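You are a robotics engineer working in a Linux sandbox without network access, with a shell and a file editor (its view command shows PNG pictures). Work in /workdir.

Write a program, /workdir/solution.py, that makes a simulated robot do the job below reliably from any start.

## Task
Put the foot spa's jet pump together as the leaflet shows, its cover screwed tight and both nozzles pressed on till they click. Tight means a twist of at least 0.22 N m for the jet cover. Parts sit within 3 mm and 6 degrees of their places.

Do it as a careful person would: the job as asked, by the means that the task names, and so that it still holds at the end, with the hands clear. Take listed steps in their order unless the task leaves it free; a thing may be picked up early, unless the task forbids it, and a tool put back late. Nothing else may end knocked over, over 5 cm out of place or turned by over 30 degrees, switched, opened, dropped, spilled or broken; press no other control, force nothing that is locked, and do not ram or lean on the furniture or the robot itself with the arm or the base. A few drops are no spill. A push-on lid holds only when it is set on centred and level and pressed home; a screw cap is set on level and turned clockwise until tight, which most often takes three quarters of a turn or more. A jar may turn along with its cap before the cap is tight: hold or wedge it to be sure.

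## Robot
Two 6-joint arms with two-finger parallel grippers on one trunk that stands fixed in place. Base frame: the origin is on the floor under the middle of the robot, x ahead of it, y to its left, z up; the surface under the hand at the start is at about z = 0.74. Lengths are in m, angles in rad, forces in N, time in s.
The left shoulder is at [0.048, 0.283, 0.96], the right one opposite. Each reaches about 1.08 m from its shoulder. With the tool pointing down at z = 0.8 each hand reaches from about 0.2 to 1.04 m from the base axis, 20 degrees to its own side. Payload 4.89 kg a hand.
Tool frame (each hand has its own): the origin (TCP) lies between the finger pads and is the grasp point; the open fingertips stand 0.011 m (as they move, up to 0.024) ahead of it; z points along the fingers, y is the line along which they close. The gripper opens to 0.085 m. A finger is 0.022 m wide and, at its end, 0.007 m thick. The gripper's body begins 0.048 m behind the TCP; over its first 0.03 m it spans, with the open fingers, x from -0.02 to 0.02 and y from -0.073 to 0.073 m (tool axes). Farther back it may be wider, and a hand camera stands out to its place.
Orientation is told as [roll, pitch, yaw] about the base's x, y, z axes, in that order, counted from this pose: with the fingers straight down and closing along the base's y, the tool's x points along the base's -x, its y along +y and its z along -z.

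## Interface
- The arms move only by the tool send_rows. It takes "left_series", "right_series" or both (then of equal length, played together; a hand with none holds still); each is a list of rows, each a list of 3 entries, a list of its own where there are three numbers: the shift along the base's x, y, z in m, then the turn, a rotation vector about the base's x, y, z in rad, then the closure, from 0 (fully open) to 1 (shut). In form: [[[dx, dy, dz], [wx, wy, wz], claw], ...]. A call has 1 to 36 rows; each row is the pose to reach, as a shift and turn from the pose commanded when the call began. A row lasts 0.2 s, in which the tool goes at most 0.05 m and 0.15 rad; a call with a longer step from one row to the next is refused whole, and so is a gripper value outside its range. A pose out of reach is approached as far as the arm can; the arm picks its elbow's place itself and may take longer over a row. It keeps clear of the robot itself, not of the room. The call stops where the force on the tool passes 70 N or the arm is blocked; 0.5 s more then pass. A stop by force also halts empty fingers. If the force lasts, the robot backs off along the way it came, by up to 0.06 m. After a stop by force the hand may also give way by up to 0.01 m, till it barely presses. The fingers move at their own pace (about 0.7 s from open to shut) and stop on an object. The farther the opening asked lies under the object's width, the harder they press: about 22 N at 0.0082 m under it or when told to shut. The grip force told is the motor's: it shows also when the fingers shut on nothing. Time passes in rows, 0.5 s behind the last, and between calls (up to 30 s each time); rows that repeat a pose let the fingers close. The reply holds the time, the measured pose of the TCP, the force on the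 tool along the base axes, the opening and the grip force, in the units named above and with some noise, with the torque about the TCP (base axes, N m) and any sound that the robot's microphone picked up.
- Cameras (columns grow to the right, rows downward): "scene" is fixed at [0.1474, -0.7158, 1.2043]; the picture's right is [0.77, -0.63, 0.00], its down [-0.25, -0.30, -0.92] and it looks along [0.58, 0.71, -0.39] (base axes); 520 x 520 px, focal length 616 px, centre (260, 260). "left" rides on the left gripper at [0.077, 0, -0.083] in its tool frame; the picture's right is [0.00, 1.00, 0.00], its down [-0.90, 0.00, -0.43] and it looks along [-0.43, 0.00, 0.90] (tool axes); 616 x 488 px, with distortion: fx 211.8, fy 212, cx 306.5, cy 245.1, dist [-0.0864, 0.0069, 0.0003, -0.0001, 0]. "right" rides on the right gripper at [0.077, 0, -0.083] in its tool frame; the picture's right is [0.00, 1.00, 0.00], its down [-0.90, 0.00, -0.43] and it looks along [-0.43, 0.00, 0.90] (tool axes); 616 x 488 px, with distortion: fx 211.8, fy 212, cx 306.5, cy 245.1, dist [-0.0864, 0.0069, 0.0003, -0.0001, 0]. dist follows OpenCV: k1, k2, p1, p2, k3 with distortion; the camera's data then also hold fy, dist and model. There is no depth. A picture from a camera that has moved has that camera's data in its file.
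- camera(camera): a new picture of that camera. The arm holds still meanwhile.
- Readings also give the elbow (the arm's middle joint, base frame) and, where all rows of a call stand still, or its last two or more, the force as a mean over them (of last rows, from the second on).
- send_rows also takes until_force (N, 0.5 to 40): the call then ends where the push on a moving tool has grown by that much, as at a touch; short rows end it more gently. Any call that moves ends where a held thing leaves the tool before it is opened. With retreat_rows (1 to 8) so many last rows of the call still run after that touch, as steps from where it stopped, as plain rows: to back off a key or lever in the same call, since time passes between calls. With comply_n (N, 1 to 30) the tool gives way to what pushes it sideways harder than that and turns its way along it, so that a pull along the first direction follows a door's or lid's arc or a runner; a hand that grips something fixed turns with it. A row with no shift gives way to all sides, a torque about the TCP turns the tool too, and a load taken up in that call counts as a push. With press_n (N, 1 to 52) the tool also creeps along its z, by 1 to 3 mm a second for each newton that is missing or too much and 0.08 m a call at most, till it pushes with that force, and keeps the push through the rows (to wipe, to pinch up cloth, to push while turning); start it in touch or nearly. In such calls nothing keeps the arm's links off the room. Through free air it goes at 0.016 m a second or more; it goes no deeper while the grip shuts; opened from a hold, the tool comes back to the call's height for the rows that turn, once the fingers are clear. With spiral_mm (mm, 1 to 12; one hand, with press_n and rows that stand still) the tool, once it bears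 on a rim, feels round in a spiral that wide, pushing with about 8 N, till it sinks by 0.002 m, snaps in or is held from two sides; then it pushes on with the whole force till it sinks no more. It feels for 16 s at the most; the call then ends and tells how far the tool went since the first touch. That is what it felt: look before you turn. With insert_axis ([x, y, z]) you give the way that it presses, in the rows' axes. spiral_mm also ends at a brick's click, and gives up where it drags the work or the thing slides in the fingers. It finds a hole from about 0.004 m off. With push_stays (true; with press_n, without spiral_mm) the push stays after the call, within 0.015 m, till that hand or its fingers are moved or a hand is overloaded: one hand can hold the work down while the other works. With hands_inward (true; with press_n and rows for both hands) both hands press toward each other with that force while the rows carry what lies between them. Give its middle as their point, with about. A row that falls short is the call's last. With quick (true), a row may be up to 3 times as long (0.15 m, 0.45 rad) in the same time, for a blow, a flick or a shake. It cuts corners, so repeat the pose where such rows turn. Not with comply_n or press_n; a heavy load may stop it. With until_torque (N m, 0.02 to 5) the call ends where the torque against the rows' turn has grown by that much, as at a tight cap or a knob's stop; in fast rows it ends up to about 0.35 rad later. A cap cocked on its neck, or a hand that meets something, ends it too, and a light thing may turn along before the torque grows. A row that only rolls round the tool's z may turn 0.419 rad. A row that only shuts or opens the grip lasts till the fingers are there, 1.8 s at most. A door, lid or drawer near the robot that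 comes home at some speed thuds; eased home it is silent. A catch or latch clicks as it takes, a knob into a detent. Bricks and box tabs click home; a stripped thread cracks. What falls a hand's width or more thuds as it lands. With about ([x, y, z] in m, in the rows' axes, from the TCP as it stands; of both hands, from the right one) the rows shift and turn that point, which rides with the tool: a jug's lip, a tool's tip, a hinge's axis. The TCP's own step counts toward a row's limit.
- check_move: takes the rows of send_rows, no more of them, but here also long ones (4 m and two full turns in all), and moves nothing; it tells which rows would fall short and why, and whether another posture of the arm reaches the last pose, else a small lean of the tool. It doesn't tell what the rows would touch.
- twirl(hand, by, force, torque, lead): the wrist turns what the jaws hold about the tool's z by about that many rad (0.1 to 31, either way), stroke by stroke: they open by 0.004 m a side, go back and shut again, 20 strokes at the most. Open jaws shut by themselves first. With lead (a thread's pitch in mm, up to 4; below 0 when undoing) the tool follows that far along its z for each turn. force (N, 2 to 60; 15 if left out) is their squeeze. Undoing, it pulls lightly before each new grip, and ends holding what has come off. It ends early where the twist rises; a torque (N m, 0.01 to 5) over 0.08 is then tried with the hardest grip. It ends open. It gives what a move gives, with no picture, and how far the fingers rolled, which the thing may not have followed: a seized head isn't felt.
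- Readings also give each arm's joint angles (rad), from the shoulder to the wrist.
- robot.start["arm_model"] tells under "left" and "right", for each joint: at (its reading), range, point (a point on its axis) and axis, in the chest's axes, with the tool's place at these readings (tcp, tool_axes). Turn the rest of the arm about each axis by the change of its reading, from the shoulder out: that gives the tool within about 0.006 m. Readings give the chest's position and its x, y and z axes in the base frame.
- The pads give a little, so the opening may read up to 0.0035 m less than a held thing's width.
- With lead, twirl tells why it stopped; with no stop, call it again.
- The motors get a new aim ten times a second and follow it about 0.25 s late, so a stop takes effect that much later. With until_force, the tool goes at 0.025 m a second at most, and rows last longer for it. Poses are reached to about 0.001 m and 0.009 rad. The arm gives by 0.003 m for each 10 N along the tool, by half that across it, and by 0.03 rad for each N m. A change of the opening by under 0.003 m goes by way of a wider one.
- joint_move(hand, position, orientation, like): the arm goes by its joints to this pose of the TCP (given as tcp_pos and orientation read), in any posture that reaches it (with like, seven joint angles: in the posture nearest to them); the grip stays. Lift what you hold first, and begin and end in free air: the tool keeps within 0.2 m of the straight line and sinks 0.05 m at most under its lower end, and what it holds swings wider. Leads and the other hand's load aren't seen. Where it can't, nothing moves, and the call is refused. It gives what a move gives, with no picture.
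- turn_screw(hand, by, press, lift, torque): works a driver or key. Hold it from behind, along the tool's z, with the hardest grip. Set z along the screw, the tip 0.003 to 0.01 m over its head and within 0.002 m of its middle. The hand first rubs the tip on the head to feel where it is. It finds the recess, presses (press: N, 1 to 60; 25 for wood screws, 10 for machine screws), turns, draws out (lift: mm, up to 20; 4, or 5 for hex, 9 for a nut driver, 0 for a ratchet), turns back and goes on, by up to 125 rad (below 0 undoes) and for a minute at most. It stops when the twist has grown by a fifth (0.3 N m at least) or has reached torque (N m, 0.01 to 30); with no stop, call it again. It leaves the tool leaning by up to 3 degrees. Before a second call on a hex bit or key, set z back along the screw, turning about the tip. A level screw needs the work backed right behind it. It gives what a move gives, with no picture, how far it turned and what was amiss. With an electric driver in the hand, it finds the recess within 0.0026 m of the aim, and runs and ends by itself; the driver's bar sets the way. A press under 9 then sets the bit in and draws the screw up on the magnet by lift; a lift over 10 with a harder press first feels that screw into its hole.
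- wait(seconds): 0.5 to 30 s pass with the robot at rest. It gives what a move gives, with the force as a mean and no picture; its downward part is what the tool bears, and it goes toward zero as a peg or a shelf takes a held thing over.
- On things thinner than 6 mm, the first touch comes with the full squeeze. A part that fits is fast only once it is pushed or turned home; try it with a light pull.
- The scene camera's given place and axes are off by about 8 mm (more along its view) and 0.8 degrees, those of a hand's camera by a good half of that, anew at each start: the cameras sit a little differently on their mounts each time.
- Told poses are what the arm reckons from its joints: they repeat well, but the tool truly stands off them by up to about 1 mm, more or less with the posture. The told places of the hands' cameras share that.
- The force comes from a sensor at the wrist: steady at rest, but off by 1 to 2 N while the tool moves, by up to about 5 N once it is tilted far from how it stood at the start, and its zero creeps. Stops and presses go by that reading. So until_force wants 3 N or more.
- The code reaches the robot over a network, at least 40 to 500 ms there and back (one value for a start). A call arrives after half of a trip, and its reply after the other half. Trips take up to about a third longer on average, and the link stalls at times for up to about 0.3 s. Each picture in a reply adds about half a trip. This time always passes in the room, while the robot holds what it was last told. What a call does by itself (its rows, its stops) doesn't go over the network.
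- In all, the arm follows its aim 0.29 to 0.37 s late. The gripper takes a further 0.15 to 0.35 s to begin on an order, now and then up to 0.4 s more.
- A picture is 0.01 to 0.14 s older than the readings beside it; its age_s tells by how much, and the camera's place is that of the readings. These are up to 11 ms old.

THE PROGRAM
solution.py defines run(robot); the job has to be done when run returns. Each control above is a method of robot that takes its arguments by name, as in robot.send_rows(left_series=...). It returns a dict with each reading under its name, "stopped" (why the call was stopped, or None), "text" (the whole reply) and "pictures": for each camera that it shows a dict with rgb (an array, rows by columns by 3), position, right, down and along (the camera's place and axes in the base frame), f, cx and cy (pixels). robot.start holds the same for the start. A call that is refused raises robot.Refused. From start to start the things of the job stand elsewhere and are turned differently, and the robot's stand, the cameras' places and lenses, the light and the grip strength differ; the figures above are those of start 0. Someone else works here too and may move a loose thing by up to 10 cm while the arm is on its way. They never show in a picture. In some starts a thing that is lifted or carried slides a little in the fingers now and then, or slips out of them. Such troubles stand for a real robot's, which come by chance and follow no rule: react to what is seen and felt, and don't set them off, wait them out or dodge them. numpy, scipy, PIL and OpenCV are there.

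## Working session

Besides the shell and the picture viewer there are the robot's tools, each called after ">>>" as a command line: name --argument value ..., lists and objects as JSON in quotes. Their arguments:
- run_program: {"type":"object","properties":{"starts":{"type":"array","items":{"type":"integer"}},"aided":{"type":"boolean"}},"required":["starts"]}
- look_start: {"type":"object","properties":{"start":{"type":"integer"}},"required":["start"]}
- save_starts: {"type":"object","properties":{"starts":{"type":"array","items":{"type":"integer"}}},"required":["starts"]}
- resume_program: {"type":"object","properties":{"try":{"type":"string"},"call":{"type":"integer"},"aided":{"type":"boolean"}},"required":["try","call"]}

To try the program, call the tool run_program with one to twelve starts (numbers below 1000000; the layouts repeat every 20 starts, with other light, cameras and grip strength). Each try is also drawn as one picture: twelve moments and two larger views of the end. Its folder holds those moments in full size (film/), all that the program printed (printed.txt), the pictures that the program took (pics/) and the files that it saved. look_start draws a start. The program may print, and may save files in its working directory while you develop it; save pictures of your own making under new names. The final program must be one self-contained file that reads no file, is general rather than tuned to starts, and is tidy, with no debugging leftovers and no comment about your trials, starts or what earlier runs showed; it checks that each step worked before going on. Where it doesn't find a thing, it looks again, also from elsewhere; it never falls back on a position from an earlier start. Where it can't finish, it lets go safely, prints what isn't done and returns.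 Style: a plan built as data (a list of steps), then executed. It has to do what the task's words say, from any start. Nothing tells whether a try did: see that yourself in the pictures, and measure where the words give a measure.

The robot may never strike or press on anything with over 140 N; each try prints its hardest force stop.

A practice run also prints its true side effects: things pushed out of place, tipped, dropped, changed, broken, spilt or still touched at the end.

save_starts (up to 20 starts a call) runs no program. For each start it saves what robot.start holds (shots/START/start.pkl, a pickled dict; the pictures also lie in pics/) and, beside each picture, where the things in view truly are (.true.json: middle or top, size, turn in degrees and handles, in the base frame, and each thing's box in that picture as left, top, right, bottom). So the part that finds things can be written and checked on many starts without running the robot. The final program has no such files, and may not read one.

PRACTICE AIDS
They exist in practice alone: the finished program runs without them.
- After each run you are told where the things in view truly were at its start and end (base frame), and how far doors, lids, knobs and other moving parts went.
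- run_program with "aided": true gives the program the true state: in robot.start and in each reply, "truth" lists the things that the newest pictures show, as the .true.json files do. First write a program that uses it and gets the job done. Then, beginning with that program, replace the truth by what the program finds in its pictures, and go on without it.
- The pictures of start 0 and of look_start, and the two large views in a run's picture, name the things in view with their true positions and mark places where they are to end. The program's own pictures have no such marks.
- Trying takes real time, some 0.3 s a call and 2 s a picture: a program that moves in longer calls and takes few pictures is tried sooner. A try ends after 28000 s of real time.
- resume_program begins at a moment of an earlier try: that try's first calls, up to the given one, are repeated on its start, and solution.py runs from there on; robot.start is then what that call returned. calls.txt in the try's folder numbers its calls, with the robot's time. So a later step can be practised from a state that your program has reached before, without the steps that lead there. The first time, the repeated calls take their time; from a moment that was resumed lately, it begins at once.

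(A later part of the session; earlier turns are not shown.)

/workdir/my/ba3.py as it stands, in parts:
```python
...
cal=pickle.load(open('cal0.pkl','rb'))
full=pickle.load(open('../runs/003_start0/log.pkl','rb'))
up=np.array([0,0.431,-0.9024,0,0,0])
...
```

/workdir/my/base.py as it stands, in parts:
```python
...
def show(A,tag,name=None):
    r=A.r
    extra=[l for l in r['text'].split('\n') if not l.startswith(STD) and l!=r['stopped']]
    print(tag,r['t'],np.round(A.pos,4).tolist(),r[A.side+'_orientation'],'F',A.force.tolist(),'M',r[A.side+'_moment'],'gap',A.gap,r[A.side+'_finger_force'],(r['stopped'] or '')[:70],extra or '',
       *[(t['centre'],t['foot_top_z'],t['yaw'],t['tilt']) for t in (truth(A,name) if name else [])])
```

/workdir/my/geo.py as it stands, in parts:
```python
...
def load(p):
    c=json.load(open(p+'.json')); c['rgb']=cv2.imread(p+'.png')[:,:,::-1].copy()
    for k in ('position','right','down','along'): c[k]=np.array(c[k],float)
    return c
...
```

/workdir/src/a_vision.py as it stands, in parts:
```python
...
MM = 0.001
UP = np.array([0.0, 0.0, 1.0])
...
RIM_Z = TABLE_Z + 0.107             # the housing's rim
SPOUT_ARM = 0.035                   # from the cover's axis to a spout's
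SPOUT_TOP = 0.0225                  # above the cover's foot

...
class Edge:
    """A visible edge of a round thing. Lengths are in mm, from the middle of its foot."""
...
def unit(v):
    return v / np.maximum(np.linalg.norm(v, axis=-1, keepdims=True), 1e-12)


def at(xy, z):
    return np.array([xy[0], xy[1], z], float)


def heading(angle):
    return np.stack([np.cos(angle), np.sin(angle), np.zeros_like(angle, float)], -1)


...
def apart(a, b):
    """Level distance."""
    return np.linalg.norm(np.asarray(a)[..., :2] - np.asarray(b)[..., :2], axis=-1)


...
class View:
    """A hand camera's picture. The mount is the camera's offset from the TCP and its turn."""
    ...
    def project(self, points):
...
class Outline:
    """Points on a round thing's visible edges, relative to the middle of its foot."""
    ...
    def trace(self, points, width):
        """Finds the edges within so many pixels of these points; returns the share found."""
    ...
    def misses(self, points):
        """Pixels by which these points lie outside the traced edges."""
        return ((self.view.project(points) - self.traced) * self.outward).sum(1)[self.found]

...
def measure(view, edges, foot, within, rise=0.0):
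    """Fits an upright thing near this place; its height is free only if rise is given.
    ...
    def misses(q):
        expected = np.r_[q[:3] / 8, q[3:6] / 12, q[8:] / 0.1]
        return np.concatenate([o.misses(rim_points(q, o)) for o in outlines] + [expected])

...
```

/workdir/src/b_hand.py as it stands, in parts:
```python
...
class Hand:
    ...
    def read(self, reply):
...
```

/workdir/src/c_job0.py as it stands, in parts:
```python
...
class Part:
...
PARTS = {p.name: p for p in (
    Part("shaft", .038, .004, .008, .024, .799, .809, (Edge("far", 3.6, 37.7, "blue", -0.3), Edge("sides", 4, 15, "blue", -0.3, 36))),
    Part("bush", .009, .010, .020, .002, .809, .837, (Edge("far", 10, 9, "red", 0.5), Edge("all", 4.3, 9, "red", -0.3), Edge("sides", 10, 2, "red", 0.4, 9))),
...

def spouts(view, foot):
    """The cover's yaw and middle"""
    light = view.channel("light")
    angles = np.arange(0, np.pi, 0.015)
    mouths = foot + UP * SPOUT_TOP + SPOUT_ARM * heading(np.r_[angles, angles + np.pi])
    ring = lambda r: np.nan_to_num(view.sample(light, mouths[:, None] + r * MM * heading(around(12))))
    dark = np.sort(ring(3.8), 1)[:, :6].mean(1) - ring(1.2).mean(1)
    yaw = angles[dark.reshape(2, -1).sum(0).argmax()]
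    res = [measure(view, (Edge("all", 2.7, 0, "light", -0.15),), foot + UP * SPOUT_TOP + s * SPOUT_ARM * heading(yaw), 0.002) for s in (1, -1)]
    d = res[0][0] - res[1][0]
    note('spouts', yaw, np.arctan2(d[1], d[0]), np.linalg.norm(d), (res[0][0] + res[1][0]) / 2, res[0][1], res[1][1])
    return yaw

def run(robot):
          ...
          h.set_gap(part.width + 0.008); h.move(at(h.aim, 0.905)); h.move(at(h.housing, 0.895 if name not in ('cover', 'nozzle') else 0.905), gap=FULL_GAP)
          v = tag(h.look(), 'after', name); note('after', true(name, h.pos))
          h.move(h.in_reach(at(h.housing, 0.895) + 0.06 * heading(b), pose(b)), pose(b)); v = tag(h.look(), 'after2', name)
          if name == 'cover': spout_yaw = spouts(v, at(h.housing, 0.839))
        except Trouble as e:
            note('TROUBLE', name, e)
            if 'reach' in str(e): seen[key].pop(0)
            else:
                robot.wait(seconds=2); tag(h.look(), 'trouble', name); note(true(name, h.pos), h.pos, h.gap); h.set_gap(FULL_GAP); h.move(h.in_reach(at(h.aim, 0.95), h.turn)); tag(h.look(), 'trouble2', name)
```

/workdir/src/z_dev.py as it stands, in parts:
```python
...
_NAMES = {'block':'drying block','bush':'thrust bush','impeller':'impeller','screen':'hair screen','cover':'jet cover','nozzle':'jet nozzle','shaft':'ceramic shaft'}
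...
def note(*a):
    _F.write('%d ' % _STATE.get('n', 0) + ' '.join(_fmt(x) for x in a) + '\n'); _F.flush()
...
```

>>> run_program --starts '[2,3,4,5,6,7,8,9,10,11]' --aided true

```text
start 2: the program ran to its end; ended at 294 s after 210 calls; force stops 0; side effects: none; picture: runs/010_start2/film.png
truly, at the start (base frame, m): ceramic shaft middle [0.775, 0.241, 0.765], turned -74.0 degrees; thrust bush middle [0.894, 0.065, 0.744], turned 30.0 degrees; impeller middle [0.607, 0.105, 0.751], turned 168.0 degrees; hair screen middle [0.64, -0.012, 0.748], turned 5.0 degrees; jet cover middle [0.856, -0.073, 0.754], turned 43.0 degrees; jet nozzle middle [0.733, -0.084, 0.749], turned 26.0 degrees; jet nozzle middle [0.792, -0.215, 0.749], turned 108.0 degrees; drying block middle [0.775, 0.241, 0.749], turned -74.0 degrees
truly, at the end (base frame, m): jet cover middle [0.757, 0.06, 0.853], turned -55.0 degrees; jet nozzle middle [0.736, 0.089, 0.86], turned -1.0 degrees; jet nozzle middle [0.778, 0.03, 0.86], turned 49.0 degrees; drying block middle [0.775, 0.241, 0.749], turned -74.0 degrees; leaflet middle [1.081, 0.06, 0.873], turned -90.0 degrees

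start 3: the program ran to its end; ended at 318 s after 210 calls; force stops 0; side effects: none; picture: runs/010_start3/film.png
truly, at the start (base frame, m): ceramic shaft middle [0.58, 0.239, 0.765], turned -124.0 degrees; thrust bush middle [0.602, 0.019, 0.744], turned 91.0 degrees; impeller middle [0.712, -0.014, 0.751], turned 170.0 degrees; hair screen middle [0.806, 0.277, 0.748], turned 132.0 degrees; jet cover middle [0.669, -0.122, 0.754], turned 73.0 degrees; jet nozzle middle [0.835, 0.105, 0.749], turned 56.0 degrees; jet nozzle middle [0.766, -0.122, 0.749], turned 73.0 degrees; drying block middle [0.58, 0.239, 0.749], turned -124.0 degrees
truly, at the end (base frame, m): jet cover middle [0.707, 0.11, 0.853], turned 84.0 degrees; jet nozzle middle [0.711, 0.145, 0.86], turned 28.0 degrees; jet nozzle middle [0.703, 0.074, 0.86], turned 9.0 degrees; leaflet middle [1.03, 0.146, 0.873], turned -91.0 degrees; drying block middle [0.58, 0.239, 0.749], turned -124.0 degrees

start 4: the program ran to its end; ended at 307 s after 208 calls; force stops 0; side effects: none; picture: runs/010_start4/film.png
truly, at the start (base frame, m): ceramic shaft middle [0.792, 0.133, 0.765], turned -63.0 degrees; thrust bush middle [0.601, 0.081, 0.744], turned -151.0 degrees; impeller middle [0.618, 0.201, 0.751], turned -119.0 degrees; hair screen middle [0.728, -0.1, 0.748], turned -44.0 degrees; jet cover middle [0.749, -0.248, 0.754], turned -101.0 degrees; jet nozzle middle [0.543, -0.059, 0.749], turned 19.0 degrees; jet nozzle middle [0.52, -0.103, 0.749], turned 153.0 degrees; drying block middle [0.792, 0.133, 0.749], turned -63.0 degrees
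truly, at the end (base frame, m): jet cover middle [0.707, 0.06, 0.853], turned 120.0 degrees; jet nozzle middle [0.689, 0.091, 0.86], turned -8.0 degrees; jet nozzle middle [0.725, 0.029, 0.86], turned 134.0 degrees; drying block middle [0.792, 0.133, 0.749], turned -63.0 degrees; leaflet middle [0.996, 0.049, 0.873], turned -90.0 degrees

start 5: the program ran to its end; ended at 341 s after 211 calls; force stops 0; side effects: none; picture: runs/010_start5/film.png
truly, at the start (base frame, m): ceramic shaft middle [0.666, 0.135, 0.765], turned -92.0 degrees; thrust bush middle [0.657, 0.203, 0.744], turned 137.0 degrees; impeller middle [0.823, 0.209, 0.751], turned -131.0 degrees; hair screen middle [0.81, -0.044, 0.748], turned -80.0 degrees; jet cover middle [0.761, -0.349, 0.754], turned 52.0 degrees; jet nozzle middle [0.815, -0.21, 0.749], turned 25.0 degrees; jet nozzle middle [0.57, -0.22, 0.749], turned 158.0 degrees; drying block middle [0.666, 0.135, 0.749], turned -92.0 degrees
truly, at the end (base frame, m): ceramic shaft middle [0.707, -0.04, 0.818], turned -104.0 degrees; impeller middle [0.707, -0.04, 0.829], turned -150.0 degrees; hair screen middle [0.707, -0.041, 0.85], turned 168.0 degrees; jet cover middle [0.707, -0.04, 0.853], turned -61.0 degrees; jet nozzle middle [0.69, -0.009, 0.861], turned -41.0 degrees; jet nozzle middle [0.724, -0.072, 0.86], turned 91.0 degrees; drying block middle [0.666, 0.135, 0.749], turned -92.0 degrees; leaflet middle [1.0, -0.095, 0.873], turned -81.0 degrees

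start 6: the program ran to its end; ended at 344 s after 211 calls; force stops 0; side effects: none; picture: runs/010_start6/film.png
truly, at the start (base frame, m): ceramic shaft middle [0.558, 0.139, 0.765], turned -86.0 degrees; thrust bush middle [0.65, 0.392, 0.744], turned 87.0 degrees; impeller middle [0.804, 0.295, 0.751], turned -127.0 degrees; hair screen middle [0.752, -0.119, 0.748], turned 132.0 degrees; jet cover middle [0.797, 0.023, 0.754], turned -53.0 degrees; jet nozzle middle [0.612, -0.018, 0.749], turned 73.0 degrees; jet nozzle middle [0.69, -0.303, 0.749], turned 97.0 degrees; drying block middle [0.558, 0.139, 0.749], turned -86.0 degrees
truly, at the end (base frame, m): jet cover middle [0.657, 0.11, 0.853], turned -97.0 degrees; jet nozzle middle [0.653, 0.074, 0.86], turned 3.0 degrees; jet nozzle middle [0.662, 0.145, 0.86], turned -178.0 degrees; drying block middle [0.558, 0.139, 0.749], turned -86.0 degrees; leaflet middle [0.981, 0.11, 0.873], turned -90.0 degrees

start 7: the program ran to its end; ended at 391 s after 207 calls; force stops 0; side effects: none; picture: runs/010_start7/film.png
truly, at the start (base frame, m): ceramic shaft middle [0.737, 0.265, 0.765], turned -55.0 degrees; thrust bush middle [0.793, 0.082, 0.744], turned -6.0 degrees; impeller middle [0.498, 0.276, 0.751], turned 9.0 degrees; hair screen middle [0.549, 0.075, 0.748], turned 148.0 degrees; jet cover middle [0.706, -0.05, 0.754], turned -32.0 degrees; jet nozzle middle [0.815, -0.046, 0.749], turned -25.0 degrees; jet nozzle middle [0.582, -0.269, 0.749], turned 111.0 degrees; drying block middle [0.737, 0.265, 0.749], turned -55.0 degrees; leaflet middle [0.981, 0.16, 0.873], turned -90.0 degrees
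truly, at the end (base frame, m): jet cover middle [0.657, 0.16, 0.853], turned -90.0 degrees; jet nozzle middle [0.657, 0.124, 0.86], turned -93.0 degrees; jet nozzle middle [0.657, 0.196, 0.86], turned 66.0 degrees; drying block middle [0.737, 0.265, 0.749], turned -55.0 degrees; leaflet middle [0.981, 0.16, 0.873], turned -90.0 degrees; pleated filter middle [0.602, -0.845, 0.751], turned -90.0 degrees

start 8: the program ran to its end; ended at 357 s after 206 calls; force stops 0; side effects: none; picture: runs/010_start8/film.png
truly, at the start (base frame, m): ceramic shaft middle [0.798, 0.068, 0.765], turned -108.0 degrees; thrust bush middle [0.703, 0.107, 0.744], turned -7.0 degrees; impeller middle [0.706, 0.235, 0.751], turned -141.0 degrees; hair screen middle [0.816, -0.357, 0.748], turned 84.0 degrees; jet cover middle [0.82, -0.211, 0.754], turned 0.0 degrees; jet nozzle middle [0.593, 0.013, 0.749], turned -120.0 degrees; jet nozzle middle [0.587, -0.176, 0.749], turned -38.0 degrees; drying block middle [0.798, 0.068, 0.749], turned -108.0 degrees
truly, at the end (base frame, m): ceramic shaft middle [0.706, -0.04, 0.818], turned -117.0 degrees; impeller middle [0.706, -0.04, 0.829], turned -166.0 degrees; hair screen middle [0.707, -0.04, 0.85], turned 110.0 degrees; jet cover middle [0.707, -0.04, 0.853], turned -61.0 degrees; jet nozzle middle [0.69, -0.009, 0.861], turned 144.0 degrees; jet nozzle middle [0.724, -0.072, 0.86], turned -112.0 degrees; drying block middle [0.798, 0.068, 0.749], turned -108.0 degrees; leaflet middle [1.019, -0.033, 0.873], turned -89.0 degrees

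start 9: the program ran to its end; ended at 334 s after 211 calls; force stops 0; side effects: none; picture: runs/010_start9/film.png
truly, at the start (base frame, m): ceramic shaft middle [0.733, 0.288, 0.765], turned -102.0 degrees; thrust bush middle [0.701, 0.202, 0.744], turned -124.0 degrees; impeller middle [0.925, 0.252, 0.751], turned -56.0 degrees; hair screen middle [0.617, 0.055, 0.748], turned -68.0 degrees; jet cover middle [0.882, -0.038, 0.754], turned 94.0 degrees; jet nozzle middle [0.715, -0.15, 0.749], turned 179.0 degrees; jet nozzle middle [0.73, -0.04, 0.749], turned -62.0 degrees; drying block middle [0.733, 0.288, 0.749], turned -102.0 degrees
truly, at the end (base frame, m): jet cover middle [0.757, 0.11, 0.853], turned -53.0 degrees; jet nozzle middle [0.779, 0.081, 0.86], turned 152.0 degrees; jet nozzle middle [0.735, 0.139, 0.861], turned -87.0 degrees; drying block middle [0.733, 0.288, 0.749], turned -102.0 degrees; leaflet middle [1.081, 0.11, 0.873], turned -90.0 degrees

start 10: the program ran to its end; ended at 366 s after 215 calls; force stops 0; side effects: none; picture: runs/010_start10/film.png
truly, at the start (base frame, m): ceramic shaft middle [0.695, 0.174, 0.765], turned -62.0 degrees; thrust bush middle [0.737, 0.314, 0.744], turned 98.0 degrees; impeller middle [0.787, 0.259, 0.751], turned -93.0 degrees; hair screen middle [0.846, 0.064, 0.748], turned 54.0 degrees; jet cover middle [0.594, -0.276, 0.754], turned -153.0 degrees; jet nozzle middle [0.837, -0.264, 0.749], turned 173.0 degrees; jet nozzle middle [0.849, -0.073, 0.749], turned -123.0 degrees; drying block middle [0.695, 0.174, 0.749], turned -62.0 degrees
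truly, at the end (base frame, m): impeller middle [0.706, 0.06, 0.829], turned -110.0 degrees; hair screen middle [0.707, 0.06, 0.85], turned 96.0 degrees; jet cover middle [0.707, 0.06, 0.853], turned 130.0 degrees; jet nozzle middle [0.891, -0.266, 0.749], turned 107.0 degrees; jet nozzle middle [0.685, 0.085, 0.863], turned 172.0 degrees; drying block middle [0.695, 0.174, 0.749], turned -62.0 degrees; leaflet middle [1.028, 0.038, 0.873], turned -88.0 degrees

start 11: the program ran to its end; ended at 313 s after 214 calls; force stops 0; side effects: none; picture: runs/010_start11/film.png
truly, at the start (base frame, m): ceramic shaft middle [0.709, 0.139, 0.765], turned -74.0 degrees; thrust bush middle [0.596, -0.062, 0.744], turned -19.0 degrees; impeller middle [0.847, 0.126, 0.751], turned 23.0 degrees; hair screen middle [0.658, -0.292, 0.748], turned 78.0 degrees; jet cover middle [0.79, -0.158, 0.754], turned -148.0 degrees; jet nozzle middle [0.846, -0.035, 0.749], turned -20.0 degrees; jet nozzle middle [0.593, -0.163, 0.749], turned 57.0 degrees; drying block middle [0.709, 0.139, 0.749], turned -74.0 degrees
truly, at the end (base frame, m): ceramic shaft middle [0.707, -0.04, 0.818], turned -86.0 degrees; impeller middle [0.706, -0.04, 0.829], turned 9.0 degrees; hair screen middle [0.706, -0.039, 0.85], turned 99.0 degrees; jet cover middle [0.707, -0.04, 0.853], turned 123.0 degrees; jet nozzle middle [0.726, -0.07, 0.861], turned -123.0 degrees; jet nozzle middle [0.687, -0.01, 0.86], turned -12.0 degrees; drying block middle [0.709, 0.139, 0.749], turned -74.0 degrees; leaflet middle [1.027, 0.009, 0.873], turned -92.0 degrees
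```

```bash
cd /workdir; for d in runs/01?_*; do echo $d; grep -E "TROUBLE|>>|early" $d/notes.txt | grep -v -E "snap|torque grew" | cut -c1-220; done
```

```text
runs/010_start10
188   >> (heard: thud stopped in row 8 (right hand): the held thing left the tool; the commanded pose is now the measured one)
188 TROUBLE nozzle it slipped out of the fingers
runs/010_start11
runs/010_start2
runs/010_start3
runs/010_start4
runs/010_start5
runs/010_start6
runs/010_start7
runs/010_start8
runs/010_start9
59 touched early [0.6998 0.2024 0.7665]
```

```bash
cd /workdir; cat > my/an1.py <<'E'
import glob,re,sys,numpy as np
err={}
for d in sorted(sum([glob.glob(f'runs/{p}_*') for p in sys.argv[1:]],[])):
    name=None; H=[]; st=[]
    for l in open(d+'/notes.txt'):
        w=l.split(); nums=[float(x) for x in re.findall(r'-?\d+\.?\d*(?:e-?\d+)?',l)][1:]
        if w[1] in('high','low') and len(nums)>6:
            name=w[2]; e=(np.array(nums[:2])-nums[4:6])*1000
            if abs(e).max()<6: err.setdefault((w[1],name),[]).append([*e,nums[3]])
            else: print(d,l.strip())
        if w[1]=='gripped': H=[nums[-4:]]; F=nums[1]
        if w[1] in('lifted','over'): H.append(nums[-4:])
        if w[1]=='placed':
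            H=np.array(H)
            if abs(H-H[0]).max()>1.9 or (abs(nums[0])>0.001 and name!='nozzle'): print(d,w[0],name,'F',F,H.tolist(),'seat',nums[0])
        if w[1]=='stroke': st.append(nums[-2])
        if w[1]=='tighten': tq=nums[0]
        if w[1]=='after' and name=='cover': print(d,'F',F,'cover',st,nums[-2],'turn',(st[0]+180-nums[-2])%360+360,tq)
for k,v in sorted(err.items()): v=np.array(v); print(k,len(v),v.mean(0).round(2),v.std(0).round(2),v[:,2].min())
E
python3 my/an1.py 009 010; tail -n 16 runs/010_start10/notes.txt; sed -n '/high bush/,/after/p' runs/010_start9/notes.txt
```

```text
runs/009_start1 F 40.2 cover [118.0, -62.0, 135.0] 128.0 turn 530.0 0.36
runs/010_start10 F 21.0 cover [117.0, -63.0, 139.0] 131.0 turn 526.0 0.26
runs/010_start10 173 low nozzle [0.8306 -0.2687 0.74] 0 ((0.91 -0.314 0.749) 175 0)
runs/010_start11 138 cover F 19.8 [[-0.2, -0.2, -25.2, 0.0], [-0.6, -0.1, -25.8, 0.0], [-0.8, 0.3, -27.5, 0.0]] seat 0.0017
runs/010_start11 F 19.8 cover [115.0, -65.0, 135.0] 123.0 turn 532.0 0.35
runs/010_start2 F 39.4 cover [-64.0, 116.0, -47.0] -55.0 turn 531.0 0.34
runs/010_start3 F 32.5 cover [75.0, -106.0, 94.0] 84.0 turn 531.0 0.35
runs/010_start4 68 bush F 24.0 [[1.8, 0.7, -20.7, 0.0], [1.5, 0.6, -20.6, 0.0], [2.1, 0.7, -18.4, 0.0]] seat -0.0024
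runs/010_start4 F 23.7 cover [112.0, -68.0, 124.0] 120.0 turn 532.0 0.37
runs/010_start5 F 35.1 cover [-70.0, 110.0, -52.0] -62.0 turn 532.0 0.35
runs/010_start6 F 31.8 cover [-106.0, 75.0, -89.0] -97.0 turn 531.0 0.37
runs/010_start7 F 27.2 cover [-102.0, 78.0, -84.0] -90.0 turn 528.0 0.35
runs/010_start8 F 21.8 cover [-70.0, 110.0, -59.0] -61.0 turn 531.0 0.35
runs/010_start9 68 bush F 27.3 [[0.6, -0.7, -21.6, 0.0], [1.1, -0.4, -22.1, 0.0], [1.1, -0.6, -21.6, 0.0]] seat 0.0281
runs/010_start9 F 28.4 cover [-62.0, 118.0, -43.0] -53.0 turn 531.0 0.36
('high', 'bush') 11 [-0.92  0.16  0.8 ] [0.58 0.39 0.07] 0.7286
('high', 'cover') 11 [ 0.09 -0.28  0.9 ] [0.59 0.61 0.07] 0.7292
('high', 'impeller') 11 [-0.01  0.09  0.92] [0.55 0.54 0.03] 0.8843
('high', 'nozzle') 22 [-0.58 -0.11  0.95] [0.59 0.66 0.05] 0.8475
('high', 'screen') 11 [0.11 0.17 0.77] [0.67 0.66 0.1 ] 0.6015
('high', 'shaft') 11 [-0.16 -0.25  0.88] [0.69 0.63 0.11] 0.6327
('low', 'bush') 11 [-0.29  0.2   0.88] [0.43 0.38 0.05] 0.8
('low', 'cover') 11 [ 0.43 -0.04  0.72] [0.38 0.81 0.07] 0.5938
('low', 'impeller') 11 [ 0.76 -0.01  0.84] [0.38 0.34 0.03] 0.7603
('low', 'nozzle') 21 [-0.22 -0.    0.98] [0.38 0.48 0.02] 0.9322
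('low', 'screen') 11 [0.31 0.04 0.72] [0.45 0.42 0.07] 0.5639
('low', 'shaft') 11 [ 0.14 -0.03  0.88] [0.68 0.49 0.07] 0.7347
178 high nozzle [0.9095 -0.3147 0.74] 0.8814 ((0.91 -0.314 0.749) 175 0)
180 low nozzle [0.9095 -0.3146 0.74] 0.9322 ((0.91 -0.314 0.749) 175 0)
185 gripped 0.0156 21.2 ([0.2 -0.1 -26.3] 1)
187 lifted ([0.4 -0.2 -26.2] 1)
188   >> (heard: thud stopped in row 8 (right hand): the held thing left the tool; the commanded pose is now the measured one)
188 TROUBLE nozzle it slipped out of the fingers
190 ((0.849 -0.073 0.749) -123 0) [0.8049 -0.1123 0.9204] 0
195 high nozzle [0.8483 -0.0734 0.74] 0.8475 ((0.849 -0.073 0.749) -123 0)
197 low nozzle [0.8486 -0.0729 0.74] 0.9831 ((0.849 -0.073 0.749) -123 0)
202 gripped 0.0156 20.7 ([0.4 -0 -26] 0)
204 lifted ([-0.3 -0 -25.8] 0)
207 over ([0.1 0.1 -26] 0)
208 placed True 0.0034 [0.6 0.1 1.4] ([0 0.4 -18.4] 0)
209 pressed 0.8529 [0.3 0.3 -0.5] None
213 after ((0.685 0.085 0.863) 172 19)
215 cpu 9.922
55 high bush [0.6999 0.2023 0.74] 0.8 ((0.701 0.202 0.744) -124 0)
57 low bush [0.7004 0.2022 0.74] 0.9 ((0.701 0.202 0.744) -124 0)
59 touched early [0.6998 0.2024 0.7665]
62 gripped 0.0201 27.3 ([0.6 -0.7 -21.6] 0)
64 lifted ([1.1 -0.4 -22.1] 0)
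67 over ([1.1 -0.6 -21.6] 0)
68 placed True 0.0281 [0.4 0.2 0.8] ([0.7 -0.6 -17.7] 0)
72 after ((0.757 0.11 0.813) -122 0)
```

```bash
cd /workdir/my; cat > ld.py <<'E'
import sys,glob,pickle,os; sys.path.insert(0,'/workdir/src')
exec(open('/workdir/src/a_vision.py').read())
np.set_printoptions(precision=4,suppress=True,linewidth=170)
NAMES={'block':'drying block','bush':'thrust bush','impeller':'impeller','screen':'hair screen','cover':'jet cover','nozzle':'jet nozzle','shaft':'ceramic shaft'}
def logs(*pats):
    for d in sorted(sum([glob.glob(f'/workdir/runs/{p}*' if '_' not in p else f'/workdir/runs/{p}') for p in pats],[])):
        L=pickle.load(open(d+'/log.pkl','rb'))
        files=sorted((f for f in glob.glob(d+'/pics/*.png') if not os.path.basename(f).startswith('000') and 'scene' not in f),key=lambda f:int(os.path.basename(f).split('_')[0]))
        files=files[len(files)-len(L):]
        for e,f in zip(L,files): e['file']=f; e['run']=os.path.basename(d)
        yield L
def rgb(e): return cv2.imread(e['file'])[:,:,::-1].copy()
def view(e):
    p=dict(e['pic']); p['rgb']=rgb(e)
    v=View(p,e['tcp'],Rotation.from_rotvec(e['turn']),e['gap'],e['mount']); v.rgb=p['rgb']; return v
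def truth(e,name,near=None):
    T=[t for t in e['truth'] if t['name']==NAMES[name]]
    return min(T,key=lambda t:np.linalg.norm(np.array(t['centre'])-(e['tcp'] if near is None else near))) if T else None
def crop(v,P,size,n=200,marks=None,label=None):
    d=unit(np.array(P)-v.eye); ex=-unit(v.axes[:,0]-d*(d@v.axes[:,0])); ey=np.cross(d,ex)
    u,w=np.meshgrid(np.arange(n)-n/2,np.arange(n)-n/2)
    m=v.project(P+(u[...,None]*ex+w[...,None]*ey)*size/n).astype(np.float32)
    im=cv2.remap(v.rgb,m,None,cv2.INTER_CUBIC); im=np.ascontiguousarray((255*(im/255)**.65).astype(np.uint8))
    if marks is not None:
        for q in marks:
            r=q-v.eye; r=r*np.linalg.norm(P-v.eye)/(r@d); a,b=int(round(r@ex*n/size+n/2)),int(round(r@ey*n/size+n/2))
            if 0<=a<n and 0<=b<n: im[b,a]=(255,255,0)
    if label: cv2.putText(im,label,(2,12),0,0.4,(255,255,0))
    return im
def sheet(ims,cols,name='a'):
    ims=list(ims)+[np.zeros_like(ims[0])]*(-len(ims)%cols)
    cv2.imwrite(f'/workdir/my/{name}.png',np.vstack([np.hstack(ims[i:i+cols]) for i in range(0,len(ims),cols)])[:,:,::-1])
E
python3 - <<'E'
from ld import *
S={'shaft':.06,'bush':.05,'impeller':.075,'screen':.1,'cover':.12,'nozzle':.05}
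LL=list(logs('010_start4','010_start7'))
ims=[]
for n in S:
  for L in LL:
    for t in ('gripped','lifted','over','after'):
        e=[e for e in L if e['tag']==(t,n)][-1]; v=view(e)
        P=v.tcp-UP*0.026 if t!='after' else at(e['housing'],0.84)
        ims.append(crop(v,P,S[n] if t!='after' else 0.12,215))
sheet(ims,8)
E
grep -E "tighten|stroke st" ../runs/010_start10/notes.txt | cut -c1-50
```

```text
152 stroke stopped in row 24 (right hand): the tor
153 tighten 0.15 -0.834 [0.5 -0.5 0]
154 tighten 0.13 -0.866 [0.3 -0.3 0.4]
155 tighten 0.09 -0.894 [0.5 -0.5 0.4]
156 tighten 0.14 -0.923 [0.1 -0.5 0.3]
157 tighten 0.15 -0.953 [0.6 -0.1 0.5]
158 tighten 0.18 -0.981 [0.5 0.3 0.2]
159 tighten 0.21 -1.011 [0.4 -0.3 0]
160 tighten 0.23 -1.042 [0.1 -0.1 0.6]
161 tighten 0.23 -1.07 [0.6 0.2 0.5]
162 tighten 0.26 -1.1 [0.7 -0.2 0.9]
```

View /workdir/my/a.png

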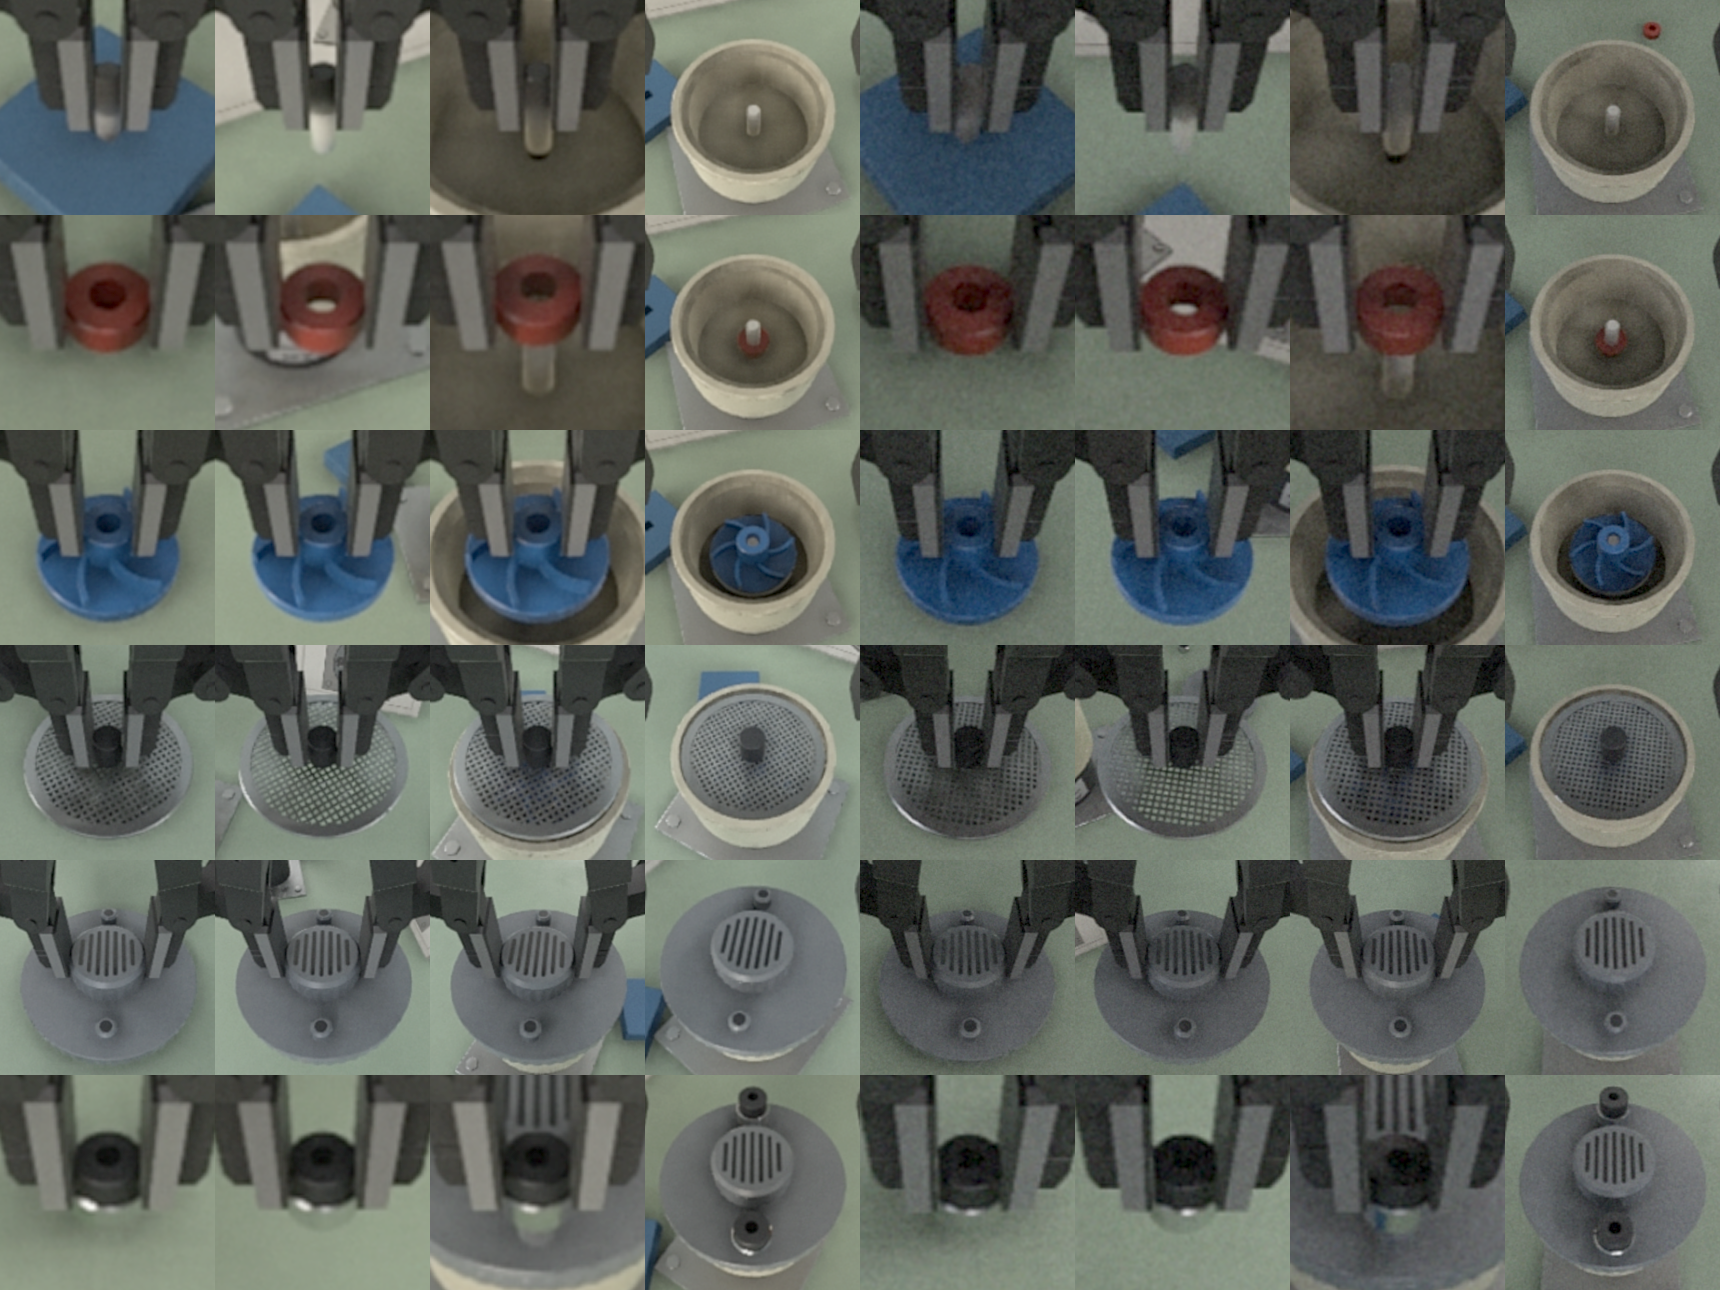

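```bash
cd /workdir/my; cat > fitgeo.py <<'E'
from ld import *
E={'shaft':(Edge("far", 3.6, 37.7, "blue", -0.3), Edge("sides", 4, 15, "blue", -0.3, 36)),
'bush':(Edge("far", 10, 9, "red", 0.5), Edge("all", 4.3, 9, "red", -0.3), Edge("sides", 10, 2, "red", 0.4, 9),Edge("near", 10, 0.5, "red", 0.3)),
'impeller':(Edge("far", 26, 5, "blue", 0.3), Edge("near", 26, 0, "blue", 0.25), Edge("all", 4.3, 22, "blue", -0.2)),
'screen':(Edge("far", 39.5, 1.5, "grey", 0.08),Edge("near", 39.5, 0.5, "grey", 0.08), Edge("far", 7, 17, "light", -0.25), Edge("sides", 7, 6, "light", -0.25, 16)),
'cover':(Edge("far", 48.5, 11.5, "grey", 0.1), Edge("near", 48.5, 0, "grey", 0.1)),
'nozzle':(Edge("far", 7.5, 18, "light", -0.35), Edge("sides", 7.5, 11, "light", -0.3, 18), Edge("all", 2.5, 18, "light", -0.1))}
SEAT={'impeller':.818,'screen':.841,'cover':.839}
LL=list(logs(*sys.argv[1:]))
from dataclasses import replace
for n,edges in E.items():
  for it in range(2):
    obs=[]; pri=[]
    for L in LL:
        for i,e in enumerate(L):
            if e['tag']==('high',n) and L[i+1]['tag']==('low',n) and L[i+2]['tag']==('down',n):
                t=truth(L[i+1],n); c=at(t['centre'],t['foot_top_z'][0]); sg=0.5
            elif e['tag']==('after',n) and n in ('impeller',): c=at(e['housing'],SEAT[n]); sg=.3
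            else: continue
            pri.append((c,sg))
            for f in (e,L[i+1]):
                v=view(f); foot,q=measure(v,edges,c,0.003); o=Outline(v,edges,foot); o.trace(foot+o.points,2); obs.append((o,len(pri)-1))
    k=len(edges)
    def res(q):
        g=q[:2*k].reshape(k,2); xy=q[2*k:].reshape(-1,2)
        return [o.misses(pri[j][0]+at(xy[j]*MM,0)+o.points+g[o.owners,:1]*MM*o.normals+g[o.owners,1:]*MM*UP) for o,j in obs]
    f=lambda q: np.concatenate(res(q)+[q[2*k:]/np.repeat([p[1] for p in pri],2)*2,q[:2*k]*.3])
    s=least_squares(f,np.zeros(2*k+2*len(pri)),loss='soft_l1',f_scale=1.0,max_nfev=12)
    g=s.x[:2*k].reshape(k,2); edges=tuple(replace(e,radius=round(float(e.radius+a),2),height=round(float(e.height+(b if e.span!='sides' else 0)),2)) for e,(a,b) in zip(edges,g))
  R=np.concatenate(res(s.x)); O=np.concatenate([o.owners[o.found] for o,j in obs])
  print(n,[(e.span,e.radius,e.height,'sd %.2f'%R[O==i].std()) for i,e in enumerate(edges)],s.x[2*k:].reshape(-1,2).mean(0),s.x[2*k:].reshape(-1,2).std(0))
# spouts
out=[]
for L in LL:
    es=[e for e in L if e['tag'] in (('after','cover'),('after2','cover'))]
    if not es: continue
    yaw=np.radians(truth(es[0],'cover')['yaw']); H=es[0]['housing']; vs=[view(e) for e in es]; P=[]
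    for sg in (1,-1):
        px=[v.project(measure(v,(Edge("all", 2.7, 0, "light", -0.15),),at(H,.861)+sg*.036*heading(yaw),.003)[0]) for v in vs]
        P.append(least_squares(lambda p:np.concatenate([v.project(p)-u for v,u in zip(vs,px)]),at(H,.861)).x)
    out.append([*(np.mean(P,0)-at(H,0)),apart(*P)/2])
print(np.mean(out,0),np.std(out,0))
E
python3 fitgeo.py 009 010
```

```text
shaft [('far', 4.14, 37.31, 'sd 0.33'), ('sides', 4.4, 15.0, 'sd 0.44')] [-0.248  -0.0097] [0.5201 0.4976]
bush [('far', 9.66, 9.04, 'sd 0.23'), ('all', 3.85, 9.62, 'sd 0.46'), ('sides', 9.73, 2.0, 'sd 0.27'), ('near', 9.25, 0.35, 'sd 0.40')] [-0.2759  0.1821] [0.4374 0.36  ]
impeller [('far', 25.74, 6.94, 'sd 0.51'), ('near', 25.58, 4.27, 'sd 0.60'), ('all', 3.86, 22.28, 'sd 0.55')] [-0.4213  0.1511] [0.3657 0.3323]
screen [('far', 38.72, 3.06, 'sd 0.61'), ('near', 39.22, 2.95, 'sd 0.82'), ('far', 6.62, 17.09, 'sd 0.42'), ('sides', 6.83, 6.0, 'sd 0.59')] [-0.1473  0.1066] [0.3643 0.3845]
cover [('far', 48.66, 11.73, 'sd 0.53'), ('near', 49.01, 10.14, 'sd 0.60')] [ 0.0126 -0.2381] [0.3209 0.536 ]
nozzle [('far', 7.47, 17.73, 'sd 0.25'), ('sides', 7.54, 11.0, 'sd 0.41'), ('all', 2.58, 18.5, 'sd 0.38')] [-0.2936 -0.0294] [0.3844 0.4718]
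[0.0001 0.     0.8598 0.0359] [0.0002 0.0003 0.0006 0.0002]
```

```bash
cd /workdir/src; sed -i 's/SPOUT_ARM = 0.035 /SPOUT_ARM = 0.036 /; s/SPOUT_TOP = 0.0225 /SPOUT_TOP = 0.021  /' a_vision.py; python3 - <<'E'
j=open('c_job0.py').read()
a=j.index('    Part("shaft"'); b=j.index(')}\n\ndef spouts')
j=j[:a]+'''    Part("shaft", .038, .004, .008, .024, .799, .809, (Edge("far", 4.1, 37.3, "blue", -0.3), Edge("sides", 4.4, 15, "blue", -0.3, 36))),
    Part("bush", .009, .010, .020, .002, .809, .837, (Edge("far", 9.7, 9, "red", 0.5), Edge("all", 3.9, 9.5, "red", -0.3), Edge("sides", 9.7, 2, "red", 0.4, 9))),
    Part("impeller", .022, .026, .018, .0155, .818, .837, (Edge("far", 25.7, 6.7, "blue", 0.3), Edge("near", 25.6, 4, "blue", 0.25), Edge("all", 3.9, 22, "blue", -0.2))),
    Part("screen", .017, .0395, .014, .006, .841, .847, (Edge("all", 39, 3, "grey", 0.08), Edge("far", 6.7, 17, "light", -0.25), Edge("sides", 6.8, 6, "light", -0.25, 16))),
    Part("cover", .028, .049, .040, .017, .844, .847, (Edge("far", 48.7, 11.7, "grey", 0.1), Edge("near", 49, 10, "grey", 0.1))),
    Part("nozzle", .018, .009, .015, .0105, .856, .862, (Edge("far", 7.5, 17.7, "light", -0.35), Edge("sides", 7.5, 11, "light", -0.3, 18), Edge("all", 2.6, 18.3, "light", -0.1))),
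'''+j[b:]
j=j.replace("robot.wait(seconds=2); tag","robot.wait(seconds=2); robot.camera(camera='scene'); note([t for t in _STATE['truth'] if t['name']==_NAMES[name]]); tag")
open('c_job0.py','w').write(j)
E
cd ..; cat src/a_vision.py src/b_hand.py src/c_job0.py src/z_dev.py > solution.py
```

```text
(no output)
```

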